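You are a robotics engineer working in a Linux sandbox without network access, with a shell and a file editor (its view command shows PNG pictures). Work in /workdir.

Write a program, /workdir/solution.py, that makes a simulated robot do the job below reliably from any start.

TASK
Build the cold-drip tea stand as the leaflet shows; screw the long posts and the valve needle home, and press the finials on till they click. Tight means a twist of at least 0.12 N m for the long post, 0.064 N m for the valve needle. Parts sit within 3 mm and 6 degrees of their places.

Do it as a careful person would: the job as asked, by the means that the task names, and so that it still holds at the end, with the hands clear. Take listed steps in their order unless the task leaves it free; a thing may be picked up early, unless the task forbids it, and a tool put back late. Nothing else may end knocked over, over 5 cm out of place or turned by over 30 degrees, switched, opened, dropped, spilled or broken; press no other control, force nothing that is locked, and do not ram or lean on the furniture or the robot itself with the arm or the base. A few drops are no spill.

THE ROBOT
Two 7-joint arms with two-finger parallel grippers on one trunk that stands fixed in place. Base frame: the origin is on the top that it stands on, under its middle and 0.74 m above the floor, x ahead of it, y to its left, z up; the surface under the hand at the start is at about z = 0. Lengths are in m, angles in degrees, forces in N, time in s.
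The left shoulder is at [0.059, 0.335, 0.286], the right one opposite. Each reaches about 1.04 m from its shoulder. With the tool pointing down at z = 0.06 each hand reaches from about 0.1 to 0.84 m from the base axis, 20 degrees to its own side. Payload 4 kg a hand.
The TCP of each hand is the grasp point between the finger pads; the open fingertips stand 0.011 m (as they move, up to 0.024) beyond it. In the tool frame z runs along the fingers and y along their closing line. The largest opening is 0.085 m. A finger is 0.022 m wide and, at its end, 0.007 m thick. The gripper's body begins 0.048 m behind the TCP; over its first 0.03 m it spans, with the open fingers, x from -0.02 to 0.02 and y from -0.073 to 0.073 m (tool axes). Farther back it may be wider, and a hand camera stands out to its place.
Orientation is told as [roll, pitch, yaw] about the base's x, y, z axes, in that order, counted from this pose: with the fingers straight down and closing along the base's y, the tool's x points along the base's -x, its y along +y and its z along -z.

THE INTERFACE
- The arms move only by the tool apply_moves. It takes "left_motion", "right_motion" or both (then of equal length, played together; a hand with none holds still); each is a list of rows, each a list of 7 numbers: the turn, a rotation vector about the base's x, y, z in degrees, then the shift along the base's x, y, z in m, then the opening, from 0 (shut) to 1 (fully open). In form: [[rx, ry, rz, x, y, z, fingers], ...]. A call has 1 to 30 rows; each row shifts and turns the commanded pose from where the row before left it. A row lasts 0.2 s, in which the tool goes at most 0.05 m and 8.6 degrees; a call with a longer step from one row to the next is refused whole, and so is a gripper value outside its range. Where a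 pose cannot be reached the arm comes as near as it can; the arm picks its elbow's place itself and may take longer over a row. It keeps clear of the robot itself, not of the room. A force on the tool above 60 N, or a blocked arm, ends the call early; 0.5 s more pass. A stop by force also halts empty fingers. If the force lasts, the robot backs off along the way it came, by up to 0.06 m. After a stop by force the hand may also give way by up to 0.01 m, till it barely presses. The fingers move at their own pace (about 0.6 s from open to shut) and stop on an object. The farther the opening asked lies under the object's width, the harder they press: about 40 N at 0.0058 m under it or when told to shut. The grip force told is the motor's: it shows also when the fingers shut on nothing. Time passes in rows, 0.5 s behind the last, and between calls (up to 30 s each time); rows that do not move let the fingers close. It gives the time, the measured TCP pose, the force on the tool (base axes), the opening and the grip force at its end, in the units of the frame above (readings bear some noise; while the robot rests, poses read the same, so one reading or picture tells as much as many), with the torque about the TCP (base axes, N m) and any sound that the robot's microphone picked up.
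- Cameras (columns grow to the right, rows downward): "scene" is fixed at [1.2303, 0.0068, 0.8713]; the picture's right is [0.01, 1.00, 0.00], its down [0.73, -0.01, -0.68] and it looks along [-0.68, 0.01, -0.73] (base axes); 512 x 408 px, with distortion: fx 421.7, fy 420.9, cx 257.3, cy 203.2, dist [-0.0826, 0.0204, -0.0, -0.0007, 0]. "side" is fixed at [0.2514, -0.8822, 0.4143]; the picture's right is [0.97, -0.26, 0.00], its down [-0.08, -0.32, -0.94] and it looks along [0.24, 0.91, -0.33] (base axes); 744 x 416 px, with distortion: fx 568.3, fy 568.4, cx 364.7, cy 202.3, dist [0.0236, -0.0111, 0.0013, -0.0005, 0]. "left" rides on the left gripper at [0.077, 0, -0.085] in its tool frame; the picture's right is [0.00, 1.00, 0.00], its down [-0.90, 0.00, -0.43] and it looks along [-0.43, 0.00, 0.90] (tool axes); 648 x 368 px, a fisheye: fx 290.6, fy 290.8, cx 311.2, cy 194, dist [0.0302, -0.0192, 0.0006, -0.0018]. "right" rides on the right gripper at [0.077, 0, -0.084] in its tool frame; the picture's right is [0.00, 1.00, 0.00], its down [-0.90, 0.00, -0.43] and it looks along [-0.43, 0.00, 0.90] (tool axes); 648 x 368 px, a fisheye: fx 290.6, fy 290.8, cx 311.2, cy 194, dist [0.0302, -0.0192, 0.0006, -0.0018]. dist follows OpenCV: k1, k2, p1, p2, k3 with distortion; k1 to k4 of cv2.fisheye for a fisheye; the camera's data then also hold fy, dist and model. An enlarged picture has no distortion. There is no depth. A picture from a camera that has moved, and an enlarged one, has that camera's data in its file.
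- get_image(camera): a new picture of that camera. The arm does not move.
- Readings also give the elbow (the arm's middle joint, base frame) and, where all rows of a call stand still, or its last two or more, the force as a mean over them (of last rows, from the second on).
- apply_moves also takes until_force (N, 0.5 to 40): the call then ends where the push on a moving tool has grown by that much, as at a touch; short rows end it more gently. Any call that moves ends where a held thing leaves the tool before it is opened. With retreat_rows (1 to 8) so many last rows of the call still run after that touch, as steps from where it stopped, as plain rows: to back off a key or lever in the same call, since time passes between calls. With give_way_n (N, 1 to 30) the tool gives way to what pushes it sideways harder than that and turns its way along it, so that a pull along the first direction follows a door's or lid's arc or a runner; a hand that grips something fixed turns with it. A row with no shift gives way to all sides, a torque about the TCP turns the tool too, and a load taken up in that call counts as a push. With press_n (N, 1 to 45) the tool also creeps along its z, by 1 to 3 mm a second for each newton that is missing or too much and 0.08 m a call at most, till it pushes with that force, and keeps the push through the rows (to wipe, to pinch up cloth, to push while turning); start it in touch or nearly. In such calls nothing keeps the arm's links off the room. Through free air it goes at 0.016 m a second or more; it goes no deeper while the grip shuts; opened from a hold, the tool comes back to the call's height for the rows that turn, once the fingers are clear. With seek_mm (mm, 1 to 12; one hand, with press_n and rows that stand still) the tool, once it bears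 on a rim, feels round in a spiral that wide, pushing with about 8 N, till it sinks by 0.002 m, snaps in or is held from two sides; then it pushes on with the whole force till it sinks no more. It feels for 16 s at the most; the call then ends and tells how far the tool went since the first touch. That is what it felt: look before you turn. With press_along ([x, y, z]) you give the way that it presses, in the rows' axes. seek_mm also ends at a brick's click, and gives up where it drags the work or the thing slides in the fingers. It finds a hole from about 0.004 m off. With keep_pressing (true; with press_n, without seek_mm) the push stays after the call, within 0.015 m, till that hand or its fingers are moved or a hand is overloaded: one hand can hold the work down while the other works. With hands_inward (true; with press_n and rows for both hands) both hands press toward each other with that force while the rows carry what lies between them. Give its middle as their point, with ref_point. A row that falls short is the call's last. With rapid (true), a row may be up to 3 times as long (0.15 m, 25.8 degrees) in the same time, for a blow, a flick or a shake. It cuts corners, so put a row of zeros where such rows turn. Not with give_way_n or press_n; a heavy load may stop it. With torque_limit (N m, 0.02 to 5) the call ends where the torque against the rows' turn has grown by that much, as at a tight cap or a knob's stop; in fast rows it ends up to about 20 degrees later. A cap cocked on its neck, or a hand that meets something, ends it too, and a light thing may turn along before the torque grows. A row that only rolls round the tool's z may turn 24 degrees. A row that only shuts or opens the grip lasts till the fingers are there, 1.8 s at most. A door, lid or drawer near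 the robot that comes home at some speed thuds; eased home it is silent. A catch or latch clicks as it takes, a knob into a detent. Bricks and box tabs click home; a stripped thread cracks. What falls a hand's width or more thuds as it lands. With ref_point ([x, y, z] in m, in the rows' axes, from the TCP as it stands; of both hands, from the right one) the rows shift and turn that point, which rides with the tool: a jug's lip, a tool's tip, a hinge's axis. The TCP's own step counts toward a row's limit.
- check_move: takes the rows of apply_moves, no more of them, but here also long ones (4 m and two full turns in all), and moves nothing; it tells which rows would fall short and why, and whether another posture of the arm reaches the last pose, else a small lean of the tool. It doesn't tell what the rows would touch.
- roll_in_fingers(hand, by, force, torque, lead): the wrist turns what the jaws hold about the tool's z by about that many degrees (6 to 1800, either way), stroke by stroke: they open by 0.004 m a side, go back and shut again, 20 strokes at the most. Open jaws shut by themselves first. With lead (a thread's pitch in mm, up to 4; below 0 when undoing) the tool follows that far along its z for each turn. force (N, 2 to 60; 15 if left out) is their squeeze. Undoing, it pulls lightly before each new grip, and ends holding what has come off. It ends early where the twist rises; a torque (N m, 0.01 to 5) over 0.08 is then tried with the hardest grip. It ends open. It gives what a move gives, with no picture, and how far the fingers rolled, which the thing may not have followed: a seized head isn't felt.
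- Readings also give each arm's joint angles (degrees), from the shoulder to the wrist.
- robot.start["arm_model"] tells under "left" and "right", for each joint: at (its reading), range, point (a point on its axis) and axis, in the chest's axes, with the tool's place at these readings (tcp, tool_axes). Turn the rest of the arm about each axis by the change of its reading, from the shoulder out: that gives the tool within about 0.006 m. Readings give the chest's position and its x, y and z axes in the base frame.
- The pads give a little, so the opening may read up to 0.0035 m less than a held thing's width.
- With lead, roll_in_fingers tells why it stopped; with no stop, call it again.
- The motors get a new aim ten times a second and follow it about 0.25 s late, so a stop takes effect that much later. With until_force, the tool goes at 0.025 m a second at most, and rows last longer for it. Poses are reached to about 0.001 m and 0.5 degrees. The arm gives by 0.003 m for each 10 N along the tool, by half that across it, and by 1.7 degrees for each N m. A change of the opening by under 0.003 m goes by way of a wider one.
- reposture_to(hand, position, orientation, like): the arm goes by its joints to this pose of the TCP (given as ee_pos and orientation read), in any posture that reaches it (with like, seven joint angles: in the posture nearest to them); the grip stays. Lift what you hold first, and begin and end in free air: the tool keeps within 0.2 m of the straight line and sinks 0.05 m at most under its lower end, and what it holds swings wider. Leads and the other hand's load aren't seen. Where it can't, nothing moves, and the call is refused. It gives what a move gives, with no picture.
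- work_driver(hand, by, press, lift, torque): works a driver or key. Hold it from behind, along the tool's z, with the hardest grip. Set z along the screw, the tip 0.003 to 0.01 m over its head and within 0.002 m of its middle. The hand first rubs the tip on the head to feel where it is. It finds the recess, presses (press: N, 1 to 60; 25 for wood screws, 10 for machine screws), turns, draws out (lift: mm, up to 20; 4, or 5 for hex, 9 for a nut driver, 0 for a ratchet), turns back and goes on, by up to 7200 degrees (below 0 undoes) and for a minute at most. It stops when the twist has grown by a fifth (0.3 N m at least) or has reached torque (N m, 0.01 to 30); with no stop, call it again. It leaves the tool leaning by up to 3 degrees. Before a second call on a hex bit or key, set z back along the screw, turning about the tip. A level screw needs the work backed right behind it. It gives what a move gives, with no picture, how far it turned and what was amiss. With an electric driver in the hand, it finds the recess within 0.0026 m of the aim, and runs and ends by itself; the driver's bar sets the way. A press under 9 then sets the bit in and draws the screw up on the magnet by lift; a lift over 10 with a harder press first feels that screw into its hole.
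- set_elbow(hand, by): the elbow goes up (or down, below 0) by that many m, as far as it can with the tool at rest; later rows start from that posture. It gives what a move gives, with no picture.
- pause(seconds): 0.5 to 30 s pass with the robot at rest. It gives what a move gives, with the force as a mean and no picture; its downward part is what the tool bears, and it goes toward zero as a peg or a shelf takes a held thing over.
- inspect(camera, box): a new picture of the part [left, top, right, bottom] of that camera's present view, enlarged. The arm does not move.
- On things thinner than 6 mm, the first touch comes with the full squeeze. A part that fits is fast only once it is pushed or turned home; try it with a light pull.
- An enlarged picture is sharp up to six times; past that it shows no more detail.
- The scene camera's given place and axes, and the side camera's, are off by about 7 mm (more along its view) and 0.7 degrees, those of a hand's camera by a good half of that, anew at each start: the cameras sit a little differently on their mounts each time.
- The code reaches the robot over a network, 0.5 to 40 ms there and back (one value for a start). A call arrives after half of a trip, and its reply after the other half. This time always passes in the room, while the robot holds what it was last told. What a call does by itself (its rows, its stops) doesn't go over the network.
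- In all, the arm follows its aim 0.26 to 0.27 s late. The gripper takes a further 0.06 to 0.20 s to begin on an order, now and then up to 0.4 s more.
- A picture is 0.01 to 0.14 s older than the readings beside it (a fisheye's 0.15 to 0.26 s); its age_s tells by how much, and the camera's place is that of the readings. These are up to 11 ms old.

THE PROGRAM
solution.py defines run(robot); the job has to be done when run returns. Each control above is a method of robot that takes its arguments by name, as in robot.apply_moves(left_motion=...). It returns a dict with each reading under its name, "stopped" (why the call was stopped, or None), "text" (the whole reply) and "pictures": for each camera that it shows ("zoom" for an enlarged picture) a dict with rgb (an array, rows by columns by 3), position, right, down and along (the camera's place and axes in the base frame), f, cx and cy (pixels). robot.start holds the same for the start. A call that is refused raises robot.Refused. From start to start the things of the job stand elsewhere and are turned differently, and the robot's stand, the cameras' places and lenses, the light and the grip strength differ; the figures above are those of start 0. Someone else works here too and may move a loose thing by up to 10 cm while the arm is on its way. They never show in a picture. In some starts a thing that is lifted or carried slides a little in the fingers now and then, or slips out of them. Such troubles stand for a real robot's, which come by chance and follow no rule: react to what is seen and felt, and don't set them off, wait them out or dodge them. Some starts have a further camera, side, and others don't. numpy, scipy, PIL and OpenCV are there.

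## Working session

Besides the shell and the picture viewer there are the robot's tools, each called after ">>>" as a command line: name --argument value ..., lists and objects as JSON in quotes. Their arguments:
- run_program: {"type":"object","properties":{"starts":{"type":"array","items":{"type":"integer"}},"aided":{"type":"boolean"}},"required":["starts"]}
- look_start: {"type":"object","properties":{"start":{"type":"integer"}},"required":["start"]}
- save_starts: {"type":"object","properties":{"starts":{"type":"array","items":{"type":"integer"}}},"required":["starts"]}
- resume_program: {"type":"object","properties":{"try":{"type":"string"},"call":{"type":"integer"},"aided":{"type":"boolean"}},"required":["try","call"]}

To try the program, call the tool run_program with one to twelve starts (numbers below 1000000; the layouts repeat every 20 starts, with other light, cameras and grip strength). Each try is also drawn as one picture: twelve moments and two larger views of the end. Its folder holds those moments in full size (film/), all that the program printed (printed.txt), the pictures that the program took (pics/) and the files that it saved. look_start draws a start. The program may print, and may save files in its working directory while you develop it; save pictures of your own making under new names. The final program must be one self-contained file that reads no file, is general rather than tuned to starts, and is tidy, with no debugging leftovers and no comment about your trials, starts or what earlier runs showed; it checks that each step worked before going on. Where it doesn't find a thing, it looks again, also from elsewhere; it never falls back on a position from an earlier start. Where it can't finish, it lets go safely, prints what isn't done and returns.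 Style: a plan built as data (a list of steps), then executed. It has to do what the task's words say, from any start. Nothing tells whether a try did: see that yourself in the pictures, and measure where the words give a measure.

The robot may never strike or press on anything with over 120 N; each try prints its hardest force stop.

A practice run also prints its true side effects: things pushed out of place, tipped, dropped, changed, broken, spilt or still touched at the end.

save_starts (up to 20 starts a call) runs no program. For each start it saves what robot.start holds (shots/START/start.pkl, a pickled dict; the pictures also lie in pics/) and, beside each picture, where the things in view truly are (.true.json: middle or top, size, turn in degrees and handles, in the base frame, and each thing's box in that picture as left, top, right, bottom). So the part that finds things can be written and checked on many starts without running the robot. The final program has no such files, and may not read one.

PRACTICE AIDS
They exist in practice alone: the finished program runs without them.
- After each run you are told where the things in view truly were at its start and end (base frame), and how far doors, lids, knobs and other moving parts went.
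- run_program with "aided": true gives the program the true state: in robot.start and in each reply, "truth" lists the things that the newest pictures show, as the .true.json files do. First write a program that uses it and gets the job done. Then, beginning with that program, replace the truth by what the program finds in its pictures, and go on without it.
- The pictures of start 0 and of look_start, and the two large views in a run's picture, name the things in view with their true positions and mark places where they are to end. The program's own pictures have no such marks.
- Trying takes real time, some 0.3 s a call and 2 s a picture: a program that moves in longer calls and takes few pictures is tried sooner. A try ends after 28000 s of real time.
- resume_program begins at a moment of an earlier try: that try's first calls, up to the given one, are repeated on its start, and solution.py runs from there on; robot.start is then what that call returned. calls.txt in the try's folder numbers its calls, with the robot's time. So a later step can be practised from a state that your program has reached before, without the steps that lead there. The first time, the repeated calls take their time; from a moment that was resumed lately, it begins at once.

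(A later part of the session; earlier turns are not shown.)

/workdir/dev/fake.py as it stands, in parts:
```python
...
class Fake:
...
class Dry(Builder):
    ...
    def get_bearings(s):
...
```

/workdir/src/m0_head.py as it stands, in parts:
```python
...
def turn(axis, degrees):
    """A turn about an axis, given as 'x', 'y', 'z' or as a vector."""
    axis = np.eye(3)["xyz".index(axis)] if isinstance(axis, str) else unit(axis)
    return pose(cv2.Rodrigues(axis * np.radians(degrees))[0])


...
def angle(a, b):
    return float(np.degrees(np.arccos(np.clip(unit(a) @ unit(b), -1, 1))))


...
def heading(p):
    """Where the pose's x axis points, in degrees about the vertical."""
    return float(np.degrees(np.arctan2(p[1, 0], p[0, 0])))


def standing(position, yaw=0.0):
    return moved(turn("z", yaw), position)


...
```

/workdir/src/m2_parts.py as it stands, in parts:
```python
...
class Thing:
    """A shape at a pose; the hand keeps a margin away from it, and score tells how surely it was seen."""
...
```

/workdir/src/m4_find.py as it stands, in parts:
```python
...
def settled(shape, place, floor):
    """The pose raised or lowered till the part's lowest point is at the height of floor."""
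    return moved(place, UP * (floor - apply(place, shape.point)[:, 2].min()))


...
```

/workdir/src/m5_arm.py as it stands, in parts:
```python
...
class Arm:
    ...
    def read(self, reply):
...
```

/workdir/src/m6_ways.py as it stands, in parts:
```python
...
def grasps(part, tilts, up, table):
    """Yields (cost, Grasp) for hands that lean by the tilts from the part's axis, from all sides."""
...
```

View /workdir/pics/sv.png

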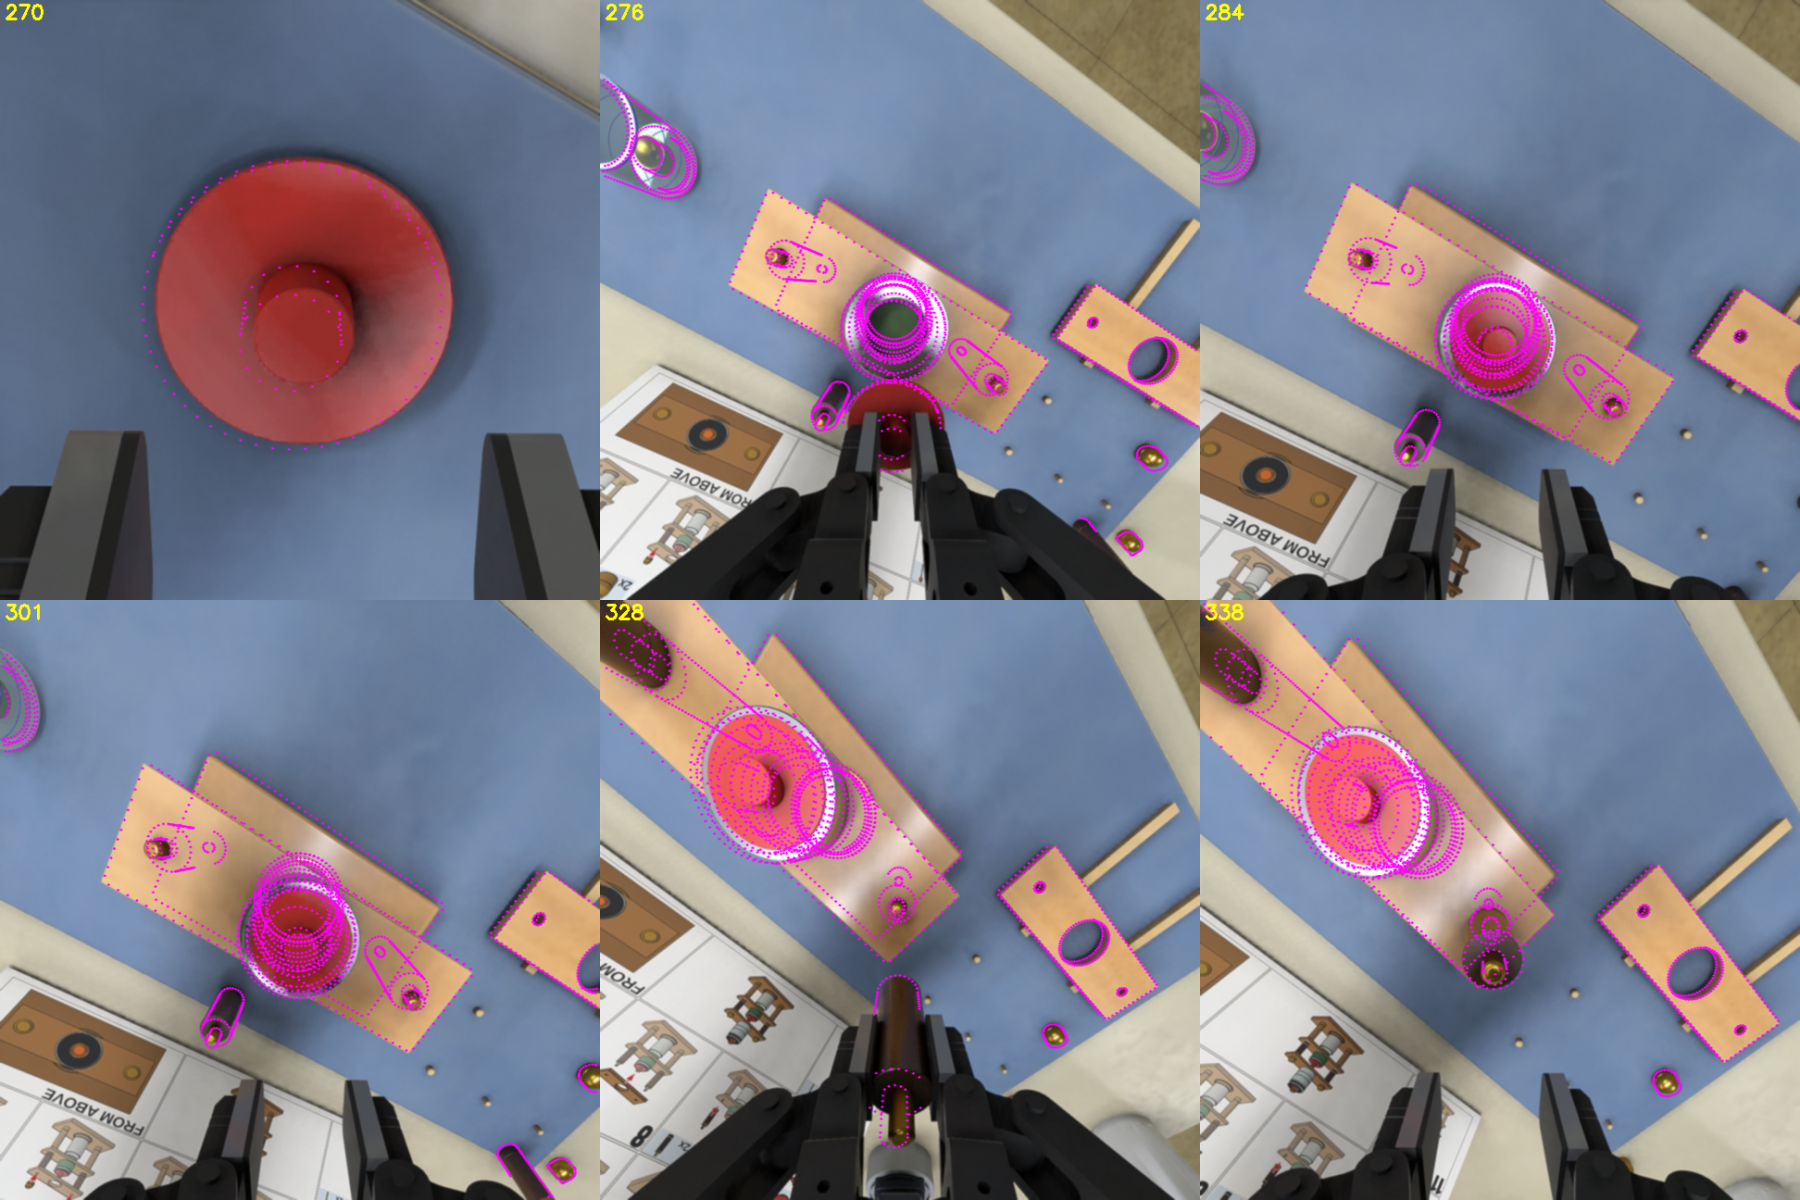

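```bash
cd /workdir && cat dev/why.py dev/why2.py dev/mkscene.py; python3 - <<'E'
exec(open('/workdir/dev/lib.py').read())
SC=pickle.load(open('/workdir/dev/scenes.pkl','rb'))
for i in range(20):
    d=SC[i]; P=[p for k,p in d['parts'] if k=='plinth'][0]; L=d['leaflet']
    print(i,'plinth',P[:2,3].round(2),round(heading(P)),'mat',d['table']['mat'][:2,3].round(2),round(heading(d['table']['mat'])),'leaf',L[:2,3].round(2),[(k,p[:3,3].round(3).tolist(),round(angle(p[:3,2],UP))) for k,p in d['parts'] if angle(p[:3,2],UP)>4])
E
```

```text
exec(open('/workdir/dev/fake.py').read().split("if __name__")[0])
i,n=int(sys.argv[1]),int(sys.argv[2])
R=Fake(i); b=Dry(R,i)
for step in PLAN[:n]: assert b.carry_out(step)
step=PLAN[n]; seats=b.seats(step); rise=(step.rise+step.thread)*MM
for part in [t for t in b.loose if t.name==step.part]:
  print(part.name,part.middle,part.tilt)
  for arm in b.arms:
    room=b.room(arm,without=part)
    for tilt in UPRIGHT_TILTS+STEEP_TILTS:
        G=[g for c,g in grasps(part,(tilt,),UP,b.table)]
        if not G: print(arm.hand,tilt,'no grasp'); continue
        A=[g for g in G if arm.model.strain(g.tool)+arm.model.strain(moved(g.tool,UP*STANDOFF))<np.inf]
        B=[g for g in A if room.crowding(column(g.tool,STANDOFF),tool_cloud(g.opening))<np.inf]
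        B2=[g for g in B if min(part.shape.gap(apply(inverse(part.pose) @ p, tool_cloud(g.opening)[:, :3])).min() for p in column(g.tool,STANDOFF))>=0]
        C=[g for g in B2[:6] if b.room(arm).route(arm.model,arm.joints,arm.aim,moved(g.tool,UP*STANDOFF),tool_cloud(g.opening),column(g.tool,STANDOFF))]
        P=list(b.placings(arm,room,part,G[0].held,seats,rise))
        print(arm.hand,tilt,'grasps',len(G),'reach',len(A),'free',len(B),len(B2),'routed',len(C),'placings',len(P),(G[0].held[:3,3]*1000).round(1))
exec(open('/workdir/dev/fake.py').read().split("if __name__")[0])
i,n=int(sys.argv[1]),int(sys.argv[2])
R=Fake(i); b=Dry(R,i)
for step in PLAN[:n]: assert b.carry_out(step)
try: b.fit(PLAN[n])
except Trouble as t: print(t)
print(b.log)
arm=b.arms[1]; print(np.degrees(arm.joints).round(), arm.aim.round(2))
for spin,path in itertools.islice(ways(arm.aim,arm.home,.2),4):
    q=arm.joints
    for k,p in enumerate(path):
        for _ in range(3): q=q+arm.model.step(q,p)[0]
        if k%3==0: print(round(spin),k,p[:3,3].round(2),np.degrees(q).round())
# stores the scenes of all layouts for the offline planner test
exec(open('/workdir/dev/lib.py').read())
out={}
for i in range(20):
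    cams,V=calibrated(i); V=V[:6]; T=Table(V); L=find_leaflet(V)
    S=Search(V,T,*WORK_AREA); S.claim(L.shape,L.pose); N=S.find('needle')[0]
    parts=[('needle',N)]
    for t in truth(i):
        sh=SHAPES[t['kind']]; R=turn('z',t['yaw']); c=np.array(t['centre'])
        if t['tilt']>3:
            S=Search(V,T,c[:2]-.02,c[:2]+.02,0.002); best=None
            for az in range(0,360,10):
                P=shift(*c)@turn('z',az)@turn('y',t['tilt'])@shift(*-sh.middle)
                P2=best_shift(sh,V,P,np.eye(3),0.003,steps=3)
                q=np.mean([fit_pose(sh,[v],P2,[1,1,1,2,2,2],spreads=(1.2,.8))[1] for v in V])*np.sqrt(colour_fit(sh,V,P))
                if best is None or q>best[0]: best=(q,P,az)
            P=best[1]; print(i,t['kind'],t['tilt'],'az',best[2],round(best[0],2),flush=True)
        else: P=shift(*c)@R@shift(*-sh.middle)
        parts.append((t['kind'],P))
    out[i]=dict(table={k:v for k,v in T.__dict__.items() if k!='things'},leaflet=L.pose,parts=parts)
pickle.dump(out,open('dev/scenes.pkl','wb'))
0 plinth [0.48 0.05] 45 mat [0.52 0.02] 45 leaf [0.29 0.21] []
1 plinth [0.48 0.05] 45 mat [0.52 0.02] 45 leaf [0.33 0.25] [('short post', [0.408, 0.148, 0.009], 61), ('finial', [0.264, -0.34, 0.012], 94)]
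2 plinth [0.51 0.1 ] 134 mat [0.53 0.02] 45 leaf [0.29 0.22] [('lid', [0.696, -0.052, 0.01], 27)]
3 plinth [0.4  0.03] 36 mat [0.52 0.02] 45 leaf [0.33 0.21] [('dripper', [0.809, 0.278, 0.005], 15)]
4 plinth [0.5  0.13] -144 mat [0.52 0.02] 45 leaf [0.29 0.22] [('short post', [0.182, -0.179, 0.011], 90), ('lid', [0.687, -0.062, 0.008], 22)]
5 plinth [0.49 0.05] 46 mat [0.52 0.02] 46 leaf [0.35 0.24] [('strainer', [0.629, 0.422, 0.017], 76)]
6 plinth [0.51 0.17] -143 mat [0.52 0.02] 45 leaf [0.24 0.17] [('short post', [0.28, -0.283, 0.011], 90), ('short post', [0.138, -0.1, 0.011], 90), ('tank', [0.863, 0.242, 0.027], 90), ('lid', [0.735, -0.008, 0.01], 27)]
7 plinth [0.7  0.02] 41 mat [0.52 0.02] 45 leaf [0.3 0.2] [('coaster', [0.583, -0.16, 0.01], 21), ('lid', [0.831, 0.256, 0.006], 14)]
8 plinth [0.49 0.1 ] -95 mat [0.5  0.08] 90 leaf [0.2  0.04] [('finial', [0.326, -0.277, 0.005], 30)]
9 plinth [0.48 0.05] 45 mat [0.52 0.02] 45 leaf [0.37 0.26] [('coaster', [0.773, 0.031, 0.01], 21), ('short post', [0.272, -0.259, 0.011], 90)]
10 plinth [0.48 0.05] 45 mat [0.52 0.02] 45 leaf [0.28 0.21] [('short post', [0.157, -0.164, 0.011], 90)]
11 plinth [0.48 0.05] 45 mat [0.52 0.02] 45 leaf [0.33 0.22] [('beaker', [0.73, -0.021, 0.008], 18), ('spreader', [0.81, 0.061, 0.007], 34), ('finial', [0.127, -0.076, 0.019], 158)]
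12 plinth [0.46 0.03] 90 mat [0.5  0.03] 0 leaf [0.2 0. ] []
13 plinth [0.48 0.05] 45 mat [0.52 0.02] 45 leaf [0.34 0.28] [('spreader', [0.577, 0.33, 0.006], 25)]
14 plinth [0.48 0.03] -143 mat [0.52 0.02] 45 leaf [0.35 0.28] []
15 plinth [0.44 0.03] -75 mat [0.5  0.03] 0 leaf [0.21 0.03] [('coaster', [0.68, -0.016, 0.008], 18), ('finial', [0.416, -0.372, 0.02], 180)]
16 plinth [0.49 0.06] 45 mat [0.53 0.02] 45 leaf [0.26 0.21] []
17 plinth [0.48 0.05] 45 mat [0.52 0.02] 45 leaf [0.3  0.24] []
18 plinth [0.46 0.05] -133 mat [0.52 0.02] 46 leaf [0.34 0.28] [('short post', [0.241, -0.025, 0.011], 90)]
19 plinth [0.48 0.05] 45 mat [0.52 0.02] 45 leaf [0.3  0.19] [('short post', [0.155, -0.09, 0.011], 90), ('strainer', [0.737, 0.369, 0.017], 76), ('finial', [0.167, -0.217, 0.019], 158)]
```

```bash
cd /workdir && cat > /tmp/w3.py <<'E'
exec(open('/workdir/dev/fake.py').read().split("if __name__")[0])
R=Fake(11); b=Dry(R,11); b.get_bearings()
for name,tilt in (('finial',90),('finial',94),('short post',90),('strainer',76),('tank',90),('lid',90),('needle',85),('beaker',90),('dripper',84),('coaster',90),('spreader',130),('spreader',30),('finial',158)):
    sh=SHAPES[name]; part=Thing(name,settled(sh,standing([.4,-.05,0])@turn('y',tilt),MAT_TOP))
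    for tilts,up in ((UPRIGHT_TILTS+STEEP_TILTS,UP),(LYING_TILTS,np.array([-1.,0,0])),(LYING_TILTS,np.array([1.,0,0]))):
        print(name,tilt,up,{t:(len(G),round(min(c for c,g in G),1),(min(G,key=lambda x:x[0])[1].held[:3,3]*1000).round().tolist()) for t in tilts for G in [list(grasps(part,(t,),up,b.table))] if G})
E
OMP_NUM_THREADS=1 python3 /tmp/w3.py
```

```text
finial 90 [0. 0. 1.] {50: (2, np.float64(4.4), [-10.0, 0.0, 30.0]), -50: (2, np.float64(4.4), [10.0, 0.0, 30.0]), 60: (2, np.float64(4.0), [-12.0, 0.0, 27.0]), -60: (2, np.float64(4.0), [12.0, 0.0, 27.0]), 70: (2, np.float64(3.8), [-14.0, 0.0, 24.0]), -70: (2, np.float64(3.8), [14.0, 0.0, 24.0])}
finial 90 [-1.  0.  0.] {50: (2, np.float64(2.9), [-2.0, 0.0, 23.0]), -50: (6, np.float64(2.9), [1.0, 0.0, 24.0]), 70: (6, np.float64(2.7), [-6.0, 0.0, 21.0]), -70: (6, np.float64(2.7), [6.0, 0.0, 21.0]), 90: (6, np.float64(2.7), [-7.0, 0.0, 15.0]), -90: (6, np.float64(2.7), [7.0, 0.0, 22.0]), 110: (6, np.float64(3.9), [-6.0, 0.0, 17.0]), -110: (6, np.float64(3.9), [6.0, 0.0, 17.0]), 135: (2, np.float64(5.4), [-9.0, 0.0, 14.0]), -135: (6, np.float64(5.5), [8.0, 0.0, 15.0])}
finial 90 [1. 0. 0.] {50: (6, np.float64(2.9), [-1.0, 0.0, 24.0]), -50: (2, np.float64(2.9), [2.0, 0.0, 23.0]), 70: (6, np.float64(2.7), [-6.0, 0.0, 21.0]), -70: (6, np.float64(2.7), [6.0, 0.0, 21.0]), 90: (6, np.float64(2.7), [-7.0, 0.0, 16.0]), -90: (6, np.float64(2.7), [7.0, 0.0, 22.0]), 110: (6, np.float64(3.9), [-6.0, 0.0, 17.0]), -110: (6, np.float64(3.9), [6.0, 0.0, 17.0]), 135: (6, np.float64(5.5), [-8.0, 0.0, 15.0]), -135: (2, np.float64(5.4), [9.0, 0.0, 14.0])}
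finial 94 [0. 0. 1.] {50: (2, np.float64(4.7), [-9.0, 0.0, 30.0]), -50: (2, np.float64(4.7), [9.0, 0.0, 30.0]), 60: (2, np.float64(4.5), [-12.0, 0.0, 28.0]), -60: (2, np.float64(4.5), [12.0, 0.0, 28.0]), 70: (2, np.float64(4.1), [-14.0, 0.0, 25.0]), -70: (2, np.float64(4.1), [14.0, 0.0, 25.0])}
finial 94 [-1.  0.  0.] {50: (2, np.float64(3.0), [-2.0, 0.0, 23.0]), -50: (6, np.float64(3.0), [1.0, 0.0, 24.0]), 70: (6, np.float64(2.8), [-6.0, 0.0, 21.0]), -70: (6, np.float64(2.8), [6.0, 0.0, 21.0]), 90: (6, np.float64(2.9), [-7.0, 0.0, 16.0]), -90: (6, np.float64(2.9), [7.0, 0.0, 22.0]), 110: (6, np.float64(3.8), [-7.0, 0.0, 15.0]), -110: (6, np.float64(3.8), [6.0, 0.0, 17.0]), 135: (2, np.float64(5.3), [-8.0, 0.0, 13.0]), -135: (6, np.float64(5.4), [8.0, 0.0, 15.0])}
finial 94 [1. 0. 0.] {50: (6, np.float64(3.0), [-1.0, 0.0, 24.0]), -50: (2, np.float64(3.0), [2.0, 0.0, 23.0]), 70: (6, np.float64(2.8), [-6.0, 0.0, 21.0]), -70: (6, np.float64(2.8), [6.0, 0.0, 21.0]), 90: (6, np.float64(2.9), [-7.0, 0.0, 16.0]), -90: (6, np.float64(2.9), [7.0, 0.0, 22.0]), 110: (6, np.float64(3.8), [-6.0, 0.0, 17.0]), -110: (6, np.float64(3.8), [7.0, 0.0, 15.0]), 135: (6, np.float64(5.4), [-8.0, 0.0, 15.0]), -135: (2, np.float64(5.3), [8.0, 0.0, 13.0])}
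short post 90 [0. 0. 1.] {40: (12, np.float64(3.7), [-18.0, 0.0, 46.0]), -40: (12, np.float64(3.7), [18.0, 0.0, 46.0]), 50: (12, np.float64(3.9), [-45.0, 0.0, 60.0]), -50: (12, np.float64(3.9), [45.0, 0.0, 60.0]), 60: (12, np.float64(3.5), [-53.0, 0.0, 51.0]), -60: (12, np.float64(3.5), [53.0, 0.0, 51.0]), 70: (12, np.float64(3.4), [-45.0, 0.0, 35.0]), -70: (12, np.float64(3.4), [45.0, 0.0, 35.0])}
short post 90 [-1.  0.  0.] {50: (4, np.float64(3.7), [-12.0, 0.0, 32.0]), -50: (12, np.float64(3.9), [45.0, 0.0, 60.0]), 70: (12, np.float64(3.4), [-45.0, 0.0, 35.0]), -70: (12, np.float64(3.4), [34.0, 0.0, 32.0]), 90: (12, np.float64(3.5), [-63.0, 0.0, 15.0]), -90: (12, np.float64(3.5), [63.0, 0.0, 22.0]), 110: (12, np.float64(4.6), [-54.0, 0.0, -0.0]), -110: (12, np.float64(4.6), [54.0, 0.0, -0.0]), 135: (4, np.float64(6.3), [-36.0, 0.0, -14.0]), -135: (12, np.float64(6.4), [49.0, 0.0, -26.0])}
short post 90 [1. 0. 0.] {50: (12, np.float64(3.9), [-45.0, 0.0, 60.0]), -50: (4, np.float64(3.7), [12.0, 0.0, 32.0]), 70: (12, np.float64(3.4), [-34.0, 0.0, 32.0]), -70: (12, np.float64(3.4), [45.0, 0.0, 35.0]), 90: (12, np.float64(3.5), [-63.0, 0.0, 16.0]), -90: (12, np.float64(3.5), [63.0, 0.0, 22.0]), 110: (12, np.float64(4.6), [-54.0, 0.0, -0.0]), -110: (12, np.float64(4.6), [54.0, 0.0, -0.0]), 135: (12, np.float64(6.5), [-50.0, 0.0, -26.0]), -135: (4, np.float64(6.3), [36.0, 0.0, -14.0])}
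strainer 76 [0. 0. 1.] {20: (6, np.float64(3.5), [-22.0, 0.0, 58.0]), -20: (6, np.float64(3.5), [22.0, 0.0, 58.0]), 30: (6, np.float64(3.7), [-29.0, 0.0, 55.0]), -30: (6, np.float64(3.7), [29.0, 0.0, 55.0]), 40: (6, np.float64(3.6), [-34.0, 0.0, 51.0]), -40: (6, np.float64(3.6), [34.0, 0.0, 51.0]), 50: (10, np.float64(4.1), [-40.0, 0.0, 47.0]), -50: (10, np.float64(4.1), [40.0, 0.0, 47.0]), 70: (12, np.float64(3.7), [-47.0, 0.0, 32.0]), -70: (12, np.float64(3.7), [47.0, 0.0, 32.0])}
strainer 76 [-1.  0.  0.] {50: (10, np.float64(2.3), [-31.0, 0.0, 41.0]), -50: (10, np.float64(2.3), [31.0, 0.0, 41.0]), 70: (12, np.float64(2.3), [-38.0, 0.0, 30.0]), -70: (12, np.float64(2.3), [38.0, 0.0, 30.0]), 90: (10, np.float64(3.1), [-41.0, 0.0, 1.0]), -90: (10, np.float64(3.1), [41.0, 0.0, 18.0]), 110: (10, np.float64(4.2), [-38.0, 0.0, -14.0]), -110: (10, np.float64(4.2), [38.0, 0.0, -14.0])}
strainer 76 [1. 0. 0.] {50: (10, np.float64(2.3), [-31.0, 0.0, 41.0]), -50: (10, np.float64(2.3), [31.0, 0.0, 41.0]), 70: (12, np.float64(2.3), [-38.0, 0.0, 30.0]), -70: (12, np.float64(2.3), [38.0, 0.0, 30.0]), 90: (10, np.float64(3.1), [-41.0, 0.0, 1.0]), -90: (10, np.float64(3.1), [41.0, 0.0, 18.0]), 110: (10, np.float64(4.2), [-38.0, 0.0, -14.0]), -110: (10, np.float64(4.2), [38.0, 0.0, -14.0])}
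tank 90 [0. 0. 1.] {40: (20, np.float64(2.8), [-40.0, 0.0, 55.0]), -40: (20, np.float64(2.8), [40.0, 0.0, 55.0]), 50: (20, np.float64(3.0), [-49.0, 0.0, 49.0]), -50: (20, np.float64(3.0), [49.0, 0.0, 51.0]), 60: (20, np.float64(3.2), [-56.0, 0.0, 44.0]), -60: (20, np.float64(3.2), [57.0, 0.0, 44.0]), 70: (20, np.float64(3.4), [-62.0, 0.0, 37.0]), -70: (20, np.float64(3.4), [62.0, 0.0, 37.0])}
tank 90 [-1.  0.  0.] {50: (20, np.float64(3.0), [-49.0, 0.0, 49.0]), -50: (20, np.float64(3.0), [49.0, 0.0, 51.0]), 70: (20, np.float64(3.4), [-62.0, 0.0, 37.0]), -70: (20, np.float64(3.4), [62.0, 0.0, 37.0]), 90: (20, np.float64(3.4), [-67.0, 0.0, 1.0]), -90: (20, np.float64(3.4), [67.0, 0.0, 16.0]), 110: (20, np.float64(4.6), [-62.0, 0.0, -20.0]), -110: (20, np.float64(4.6), [63.0, 0.0, -19.0]), 135: (20, np.float64(5.6), [-37.0, 0.0, -28.0]), -135: (20, np.float64(5.6), [37.0, 0.0, -28.0])}
tank 90 [1. 0. 0.] {50: (20, np.float64(3.0), [-49.0, 0.0, 49.0]), -50: (20, np.float64(3.0), [49.0, 0.0, 51.0]), 70: (20, np.float64(3.4), [-62.0, 0.0, 37.0]), -70: (20, np.float64(3.4), [62.0, 0.0, 37.0]), 90: (20, np.float64(3.4), [-67.0, 0.0, 1.0]), -90: (20, np.float64(3.4), [67.0, 0.0, 16.0]), 110: (20, np.float64(4.6), [-62.0, 0.0, -20.0]), -110: (20, np.float64(4.6), [63.0, 0.0, -19.0]), 135: (20, np.float64(5.6), [-37.0, 0.0, -28.0]), -135: (20, np.float64(5.6), [37.0, 0.0, -28.0])}
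lid 90 [0. 0. 1.] {40: (6, np.float64(4.1), [-15.0, 0.0, 28.0]), -40: (6, np.float64(4.1), [15.0, 0.0, 28.0]), 50: (6, np.float64(4.1), [-18.0, 0.0, 25.0]), -50: (6, np.float64(4.1), [18.0, 0.0, 25.0]), 60: (10, np.float64(4.1), [-19.0, 0.0, 23.0]), -60: (10, np.float64(4.1), [19.0, 0.0, 23.0]), 70: (10, np.float64(4.1), [-20.0, 0.0, 21.0]), -70: (10, np.float64(4.1), [20.0, 0.0, 21.0])}
lid 90 [-1.  0.  0.] {50: (10, np.float64(2.7), [-8.0, 0.0, 20.0]), -50: (10, np.float64(2.7), [8.0, 0.0, 20.0]), 70: (10, np.float64(2.7), [-10.0, 0.0, 17.0]), -70: (10, np.float64(2.7), [10.0, 0.0, 18.0]), 90: (10, np.float64(2.7), [-12.0, 0.0, 0.0]), -90: (10, np.float64(2.7), [12.0, 0.0, 17.0]), 110: (10, np.float64(3.8), [-11.0, 0.0, -5.0]), -110: (10, np.float64(3.8), [11.0, 0.0, -5.0]), 135: (10, np.float64(5.2), [-8.0, 0.0, -13.0]), -135: (10, np.float64(5.2), [8.0, 0.0, -13.0])}
lid 90 [1. 0. 0.] {50: (10, np.float64(2.7), [-8.0, 0.0, 20.0]), -50: (10, np.float64(2.7), [8.0, 0.0, 20.0]), 70: (10, np.float64(2.7), [-10.0, 0.0, 17.0]), -70: (10, np.float64(2.7), [10.0, 0.0, 18.0]), 90: (10, np.float64(2.7), [-12.0, 0.0, 0.0]), -90: (10, np.float64(2.7), [12.0, 0.0, 17.0]), 110: (10, np.float64(3.8), [-11.0, 0.0, -5.0]), -110: (10, np.float64(3.8), [11.0, 0.0, -5.0]), 135: (10, np.float64(5.2), [-8.0, 0.0, -13.0]), -135: (10, np.float64(5.2), [8.0, 0.0, -13.0])}
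needle 85 [0. 0. 1.] {30: (4, np.float64(3.5), [-37.0, 0.0, 91.0]), -30: (2, np.float64(3.5), [37.0, 0.0, 90.0]), 40: (4, np.float64(3.5), [-49.0, 0.0, 83.0]), -40: (4, np.float64(3.6), [49.0, 0.0, 84.0]), 50: (6, np.float64(3.5), [-61.0, 0.0, 74.0]), -50: (6, np.float64(3.5), [61.0, 0.0, 74.0]), 60: (6, np.float64(3.3), [-71.0, 0.0, 62.0]), -60: (6, np.float64(3.3), [71.0, 0.0, 62.0]), 70: (6, np.float64(2.9), [-77.0, 0.0, 47.0]), -70: (6, np.float64(3.0), [77.0, 0.0, 47.0])}
needle 85 [-1.  0.  0.] {50: (2, np.float64(3.2), [-58.0, 0.0, 72.0]), -50: (6, np.float64(3.8), [59.0, 0.0, 75.0]), 70: (6, np.float64(2.8), [-74.0, 0.0, 47.0]), -70: (6, np.float64(3.0), [74.0, 0.0, 49.0]), 90: (6, np.float64(3.0), [-80.0, 0.0, 19.0]), -90: (6, np.float64(3.0), [80.0, 0.0, 21.0]), 110: (6, np.float64(4.3), [-74.0, 0.0, -6.0]), -110: (6, np.float64(4.4), [74.0, 0.0, -5.0]), -135: (2, np.float64(6.6), [63.0, 0.0, -36.0])}
needle 85 [1. 0. 0.] {50: (6, np.float64(3.7), [-59.0, 0.0, 75.0]), -50: (2, np.float64(3.2), [58.0, 0.0, 72.0]), 70: (6, np.float64(3.0), [-74.0, 0.0, 49.0]), -70: (6, np.float64(2.7), [74.0, 0.0, 46.0]), 90: (6, np.float64(3.0), [-80.0, 0.0, 19.0]), -90: (6, np.float64(3.0), [80.0, 0.0, 21.0]), 110: (6, np.float64(4.4), [-74.0, 0.0, -5.0]), -110: (6, np.float64(4.3), [75.0, 0.0, -6.0]), 135: (4, np.float64(6.6), [-59.0, 0.0, -33.0]), -135: (2, np.float64(6.6), [65.0, 0.0, -42.0])}
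beaker 90 [0. 0. 1.] {40: (20, np.float64(2.8), [-32.0, 0.0, 42.0]), -40: (20, np.float64(2.8), [32.0, 0.0, 42.0]), 50: (20, np.float64(3.1), [-41.0, 0.0, 43.0]), -50: (20, np.float64(3.1), [41.0, 0.0, 43.0]), 60: (20, np.float64(3.3), [-47.0, 0.0, 38.0]), -60: (20, np.float64(3.3), [47.0, 0.0, 39.0]), 70: (20, np.float64(3.5), [-53.0, 0.0, 33.0]), -70: (20, np.float64(3.5), [53.0, 0.0, 33.0])}
beaker 90 [-1.  0.  0.] {50: (20, np.float64(3.1), [-41.0, 0.0, 43.0]), -50: (20, np.float64(3.1), [41.0, 0.0, 43.0]), 70: (20, np.float64(3.5), [-53.0, 0.0, 33.0]), -70: (20, np.float64(3.5), [53.0, 0.0, 33.0]), 90: (20, np.float64(3.5), [-55.0, 0.0, 7.0]), -90: (20, np.float64(3.5), [55.0, 0.0, 18.0]), 110: (20, np.float64(4.6), [-52.0, 0.0, -18.0]), -110: (20, np.float64(4.6), [52.0, 0.0, -18.0]), 135: (20, np.float64(5.5), [-29.0, 0.0, -24.0]), -135: (20, np.float64(5.5), [30.0, 0.0, -22.0])}
beaker 90 [1. 0. 0.] {50: (20, np.float64(3.1), [-41.0, 0.0, 43.0]), -50: (20, np.float64(3.1), [41.0, 0.0, 43.0]), 70: (20, np.float64(3.5), [-53.0, 0.0, 33.0]), -70: (20, np.float64(3.5), [53.0, 0.0, 33.0]), 90: (20, np.float64(3.5), [-55.0, 0.0, 7.0]), -90: (20, np.float64(3.5), [55.0, 0.0, 18.0]), 110: (20, np.float64(4.6), [-52.0, 0.0, -18.0]), -110: (20, np.float64(4.6), [52.0, 0.0, -18.0]), 135: (20, np.float64(5.5), [-29.0, 0.0, -24.0]), -135: (20, np.float64(5.5), [30.0, 0.0, -22.0])}
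dripper 84 [0. 0. 1.] {30: (6, np.float64(3.0), [-23.0, 0.0, 45.0]), -30: (6, np.float64(3.0), [23.0, 0.0, 45.0]), 40: (10, np.float64(3.1), [-28.0, 0.0, 42.0]), -40: (10, np.float64(3.1), [28.0, 0.0, 42.0]), 50: (10, np.float64(3.2), [-32.0, 0.0, 39.0]), -50: (10, np.float64(3.1), [31.0, 0.0, 39.0]), 60: (12, np.float64(3.2), [-35.0, 0.0, 34.0]), -60: (12, np.float64(3.2), [35.0, 0.0, 34.0]), 70: (12, np.float64(3.2), [-38.0, 0.0, 28.0]), -70: (12, np.float64(3.2), [38.0, 0.0, 28.0])}
dripper 84 [-1.  0.  0.] {50: (10, np.float64(2.9), [-28.0, 0.0, 34.0]), -50: (10, np.float64(2.9), [30.0, 0.0, 34.0]), 70: (12, np.float64(3.2), [-38.0, 0.0, 28.0]), -70: (12, np.float64(3.2), [38.0, 0.0, 28.0]), 90: (14, np.float64(3.6), [-42.0, 0.0, 1.0]), -90: (14, np.float64(3.6), [42.0, 0.0, 17.0]), 110: (10, np.float64(4.7), [-38.0, 0.0, -14.0]), -110: (10, np.float64(4.7), [39.0, 0.0, -14.0]), 135: (10, np.float64(5.6), [-27.0, 0.0, -27.0]), -135: (10, np.float64(5.7), [27.0, 0.0, -27.0])}
dripper 84 [1. 0. 0.] {50: (10, np.float64(2.9), [-28.0, 0.0, 34.0]), -50: (10, np.float64(2.9), [30.0, 0.0, 34.0]), 70: (12, np.float64(3.2), [-38.0, 0.0, 28.0]), -70: (12, np.float64(3.2), [38.0, 0.0, 28.0]), 90: (14, np.float64(3.6), [-42.0, 0.0, 1.0]), -90: (14, np.float64(3.6), [42.0, 0.0, 17.0]), 110: (10, np.float64(4.7), [-38.0, 0.0, -14.0]), -110: (10, np.float64(4.7), [39.0, 0.0, -14.0]), 135: (10, np.float64(5.6), [-27.0, 0.0, -27.0]), -135: (10, np.float64(5.7), [27.0, 0.0, -27.0])}
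coaster 90 [0. 0. 1.] {40: (6, np.float64(4.2), [-12.0, 0.0, 24.0]), -40: (6, np.float64(4.2), [12.0, 0.0, 24.0]), 50: (6, np.float64(4.3), [-14.0, 0.0, 23.0]), -50: (6, np.float64(4.3), [14.0, 0.0, 23.0]), 60: (10, np.float64(4.4), [-15.0, 0.0, 22.0]), -60: (10, np.float64(4.3), [15.0, 0.0, 21.0]), 70: (10, np.float64(4.2), [-16.0, 0.0, 19.0]), -70: (10, np.float64(4.2), [16.0, 0.0, 19.0])}
coaster 90 [-1.  0.  0.] {50: (10, np.float64(2.7), [-5.0, 0.0, 16.0]), -50: (10, np.float64(2.7), [4.0, 0.0, 17.0]), 70: (10, np.float64(2.7), [-6.0, 0.0, 17.0]), -70: (10, np.float64(2.7), [6.0, 0.0, 16.0]), 90: (12, np.float64(2.7), [-7.0, 0.0, 0.0]), -90: (12, np.float64(2.7), [7.0, 0.0, 16.0]), 110: (10, np.float64(3.9), [-6.0, 0.0, -2.0]), -110: (10, np.float64(3.9), [6.0, 0.0, -3.0]), 135: (10, np.float64(5.3), [-5.0, 0.0, -10.0]), -135: (10, np.float64(5.3), [5.0, 0.0, -9.0])}
coaster 90 [1. 0. 0.] {50: (10, np.float64(2.7), [-5.0, 0.0, 16.0]), -50: (10, np.float64(2.7), [4.0, 0.0, 17.0]), 70: (10, np.float64(2.7), [-6.0, 0.0, 17.0]), -70: (10, np.float64(2.7), [6.0, 0.0, 16.0]), 90: (12, np.float64(2.7), [-7.0, 0.0, 0.0]), -90: (12, np.float64(2.7), [7.0, 0.0, 16.0]), 110: (10, np.float64(3.9), [-6.0, 0.0, -2.0]), -110: (10, np.float64(3.9), [6.0, 0.0, -3.0]), 135: (10, np.float64(5.3), [-5.0, 0.0, -10.0]), -135: (10, np.float64(5.3), [5.0, 0.0, -9.0])}
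spreader 130 [0. 0. 1.] {}
spreader 130 [-1.  0.  0.] {90: (12, np.float64(3.9), [-17.0, 0.0, 21.0]), -90: (12, np.float64(3.9), [17.0, 0.0, 21.0]), 110: (12, np.float64(3.9), [-16.0, 0.0, 13.0]), -110: (12, np.float64(3.9), [16.0, 0.0, 13.0]), 135: (14, np.float64(4.1), [-12.0, 0.0, 5.0]), -135: (14, np.float64(4.1), [11.0, 0.0, 4.0])}
spreader 130 [1. 0. 0.] {90: (12, np.float64(3.9), [-17.0, 0.0, 21.0]), -90: (12, np.float64(3.9), [17.0, 0.0, 21.0]), 110: (12, np.float64(3.9), [-16.0, 0.0, 13.0]), -110: (12, np.float64(3.9), [16.0, 0.0, 13.0]), 135: (14, np.float64(4.1), [-12.0, 0.0, 5.0]), -135: (14, np.float64(4.1), [11.0, 0.0, 4.0])}
spreader 30 [0. 0. 1.] {0: (48, np.float64(1.3), [-0.0, 0.0, 36.0]), 10: (48, np.float64(1.6), [-4.0, 0.0, 37.0]), -10: (48, np.float64(1.6), [4.0, 0.0, 37.0]), 20: (48, np.float64(1.7), [-12.0, 0.0, 36.0]), -20: (48, np.float64(1.7), [12.0, 0.0, 36.0]), 30: (42, np.float64(1.8), [-15.0, 0.0, 35.0]), -30: (42, np.float64(1.7), [15.0, 0.0, 35.0]), 40: (30, np.float64(2.4), [-17.0, 0.0, 34.0]), -40: (30, np.float64(2.4), [17.0, 0.0, 34.0]), 50: (26, np.float64(3.0), [-19.0, 0.0, 32.0]), -50: (26, np.float64(3.0), [18.0, 0.0, 33.0]), 60: (22, np.float64(3.6), [-21.0, 0.0, 29.0]), -60: (22, np.float64(3.6), [21.0, 0.0, 30.0]), 70: (18, np.float64(4.1), [-22.0, 0.0, 27.0]), -70: (18, np.float64(4.1), [22.0, 0.0, 26.0])}
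spreader 30 [-1.  0.  0.] {50: (26, np.float64(2.1), [-12.0, 0.0, 27.0]), -50: (26, np.float64(2.1), [12.0, 0.0, 27.0]), 70: (18, np.float64(3.3), [-15.0, 0.0, 25.0]), -70: (18, np.float64(3.3), [15.0, 0.0, 25.0])}
spreader 30 [1. 0. 0.] {50: (26, np.float64(2.1), [-12.0, 0.0, 27.0]), -50: (26, np.float64(2.1), [12.0, 0.0, 27.0]), 70: (18, np.float64(3.3), [-15.0, 0.0, 25.0]), -70: (18, np.float64(3.3), [15.0, 0.0, 25.0])}
finial 158 [0. 0. 1.] {}
finial 158 [-1.  0.  0.] {110: (14, np.float64(4.7), [-6.0, 0.0, 17.0]), -110: (14, np.float64(4.7), [6.0, 0.0, 17.0]), 135: (30, np.float64(4.6), [-5.0, 0.0, 11.0]), -135: (24, np.float64(4.9), [8.0, 0.0, 15.0])}
finial 158 [1. 0. 0.] {110: (14, np.float64(4.7), [-6.0, 0.0, 17.0]), -110: (14, np.float64(4.7), [6.0, 0.0, 17.0]), 135: (24, np.float64(4.9), [-8.0, 0.0, 15.0]), -135: (30, np.float64(4.6), [5.0, 0.0, 11.0])}
```

```bash
cd /workdir && ls && wc -l src/*.py dev/*.py && cat build.sh
```

```text
build.sh
dev
lg.sh
mont.py
pics
runs
shots
solution.py
src
start0
tt.py
    94 src/m0_head.py
   190 src/m1_shapes.py
    74 src/m2_parts.py
    61 src/m2b_hand.py
   242 src/m3_vision.py
   261 src/m4_find.py
   194 src/m5_arm.py
   165 src/m6_ways.py
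   186 src/m7_cell.py
   410 src/m8_build.py
    71 dev/base.py
    43 dev/base2.py
    23 dev/c2.py
    30 dev/cal1.py
    13 dev/cmd.py
    18 dev/e1.py
    20 dev/e2.py
    98 dev/e3.py
    26 dev/e4.py
    38 dev/e_needle.py
    77 dev/fake.py
   144 dev/harness.py
    59 dev/lib.py
    38 dev/meas.py
    21 dev/mkscene.py
     9 dev/sv.py
    13 dev/t1.py
    12 dev/t2.py
    12 dev/t3.py
    18 dev/t4.py
    18 dev/why.py
    13 dev/why2.py
    48 dev/x1.py
  2739 total
#!/bin/bash
# build.sh            -> final solution.py
# build.sh dev [k=v]  -> with the logging harness (RESUME=path STOP=n)
cd /workdir
python3 - "$@" <<'P'
import glob,sys
parts=[open(f).read().strip('\n') for f in sorted(glob.glob('src/m*.py'))]
text='\n\n\n'.join(parts)+'\n'
if len(sys.argv)>1:
    cfg=dict(a.split('=',1) for a in sys.argv[2:])
    text+='\n\nCFG = '+repr(cfg)+'\n'+open('dev/harness.py').read()
    if 'EXTRA' in cfg: text+='\n'+open(cfg['EXTRA']).read()
open('solution.py','w').write(text)
compile(text,'solution.py','exec'); print(text.count('\n'),'lines')
P
```

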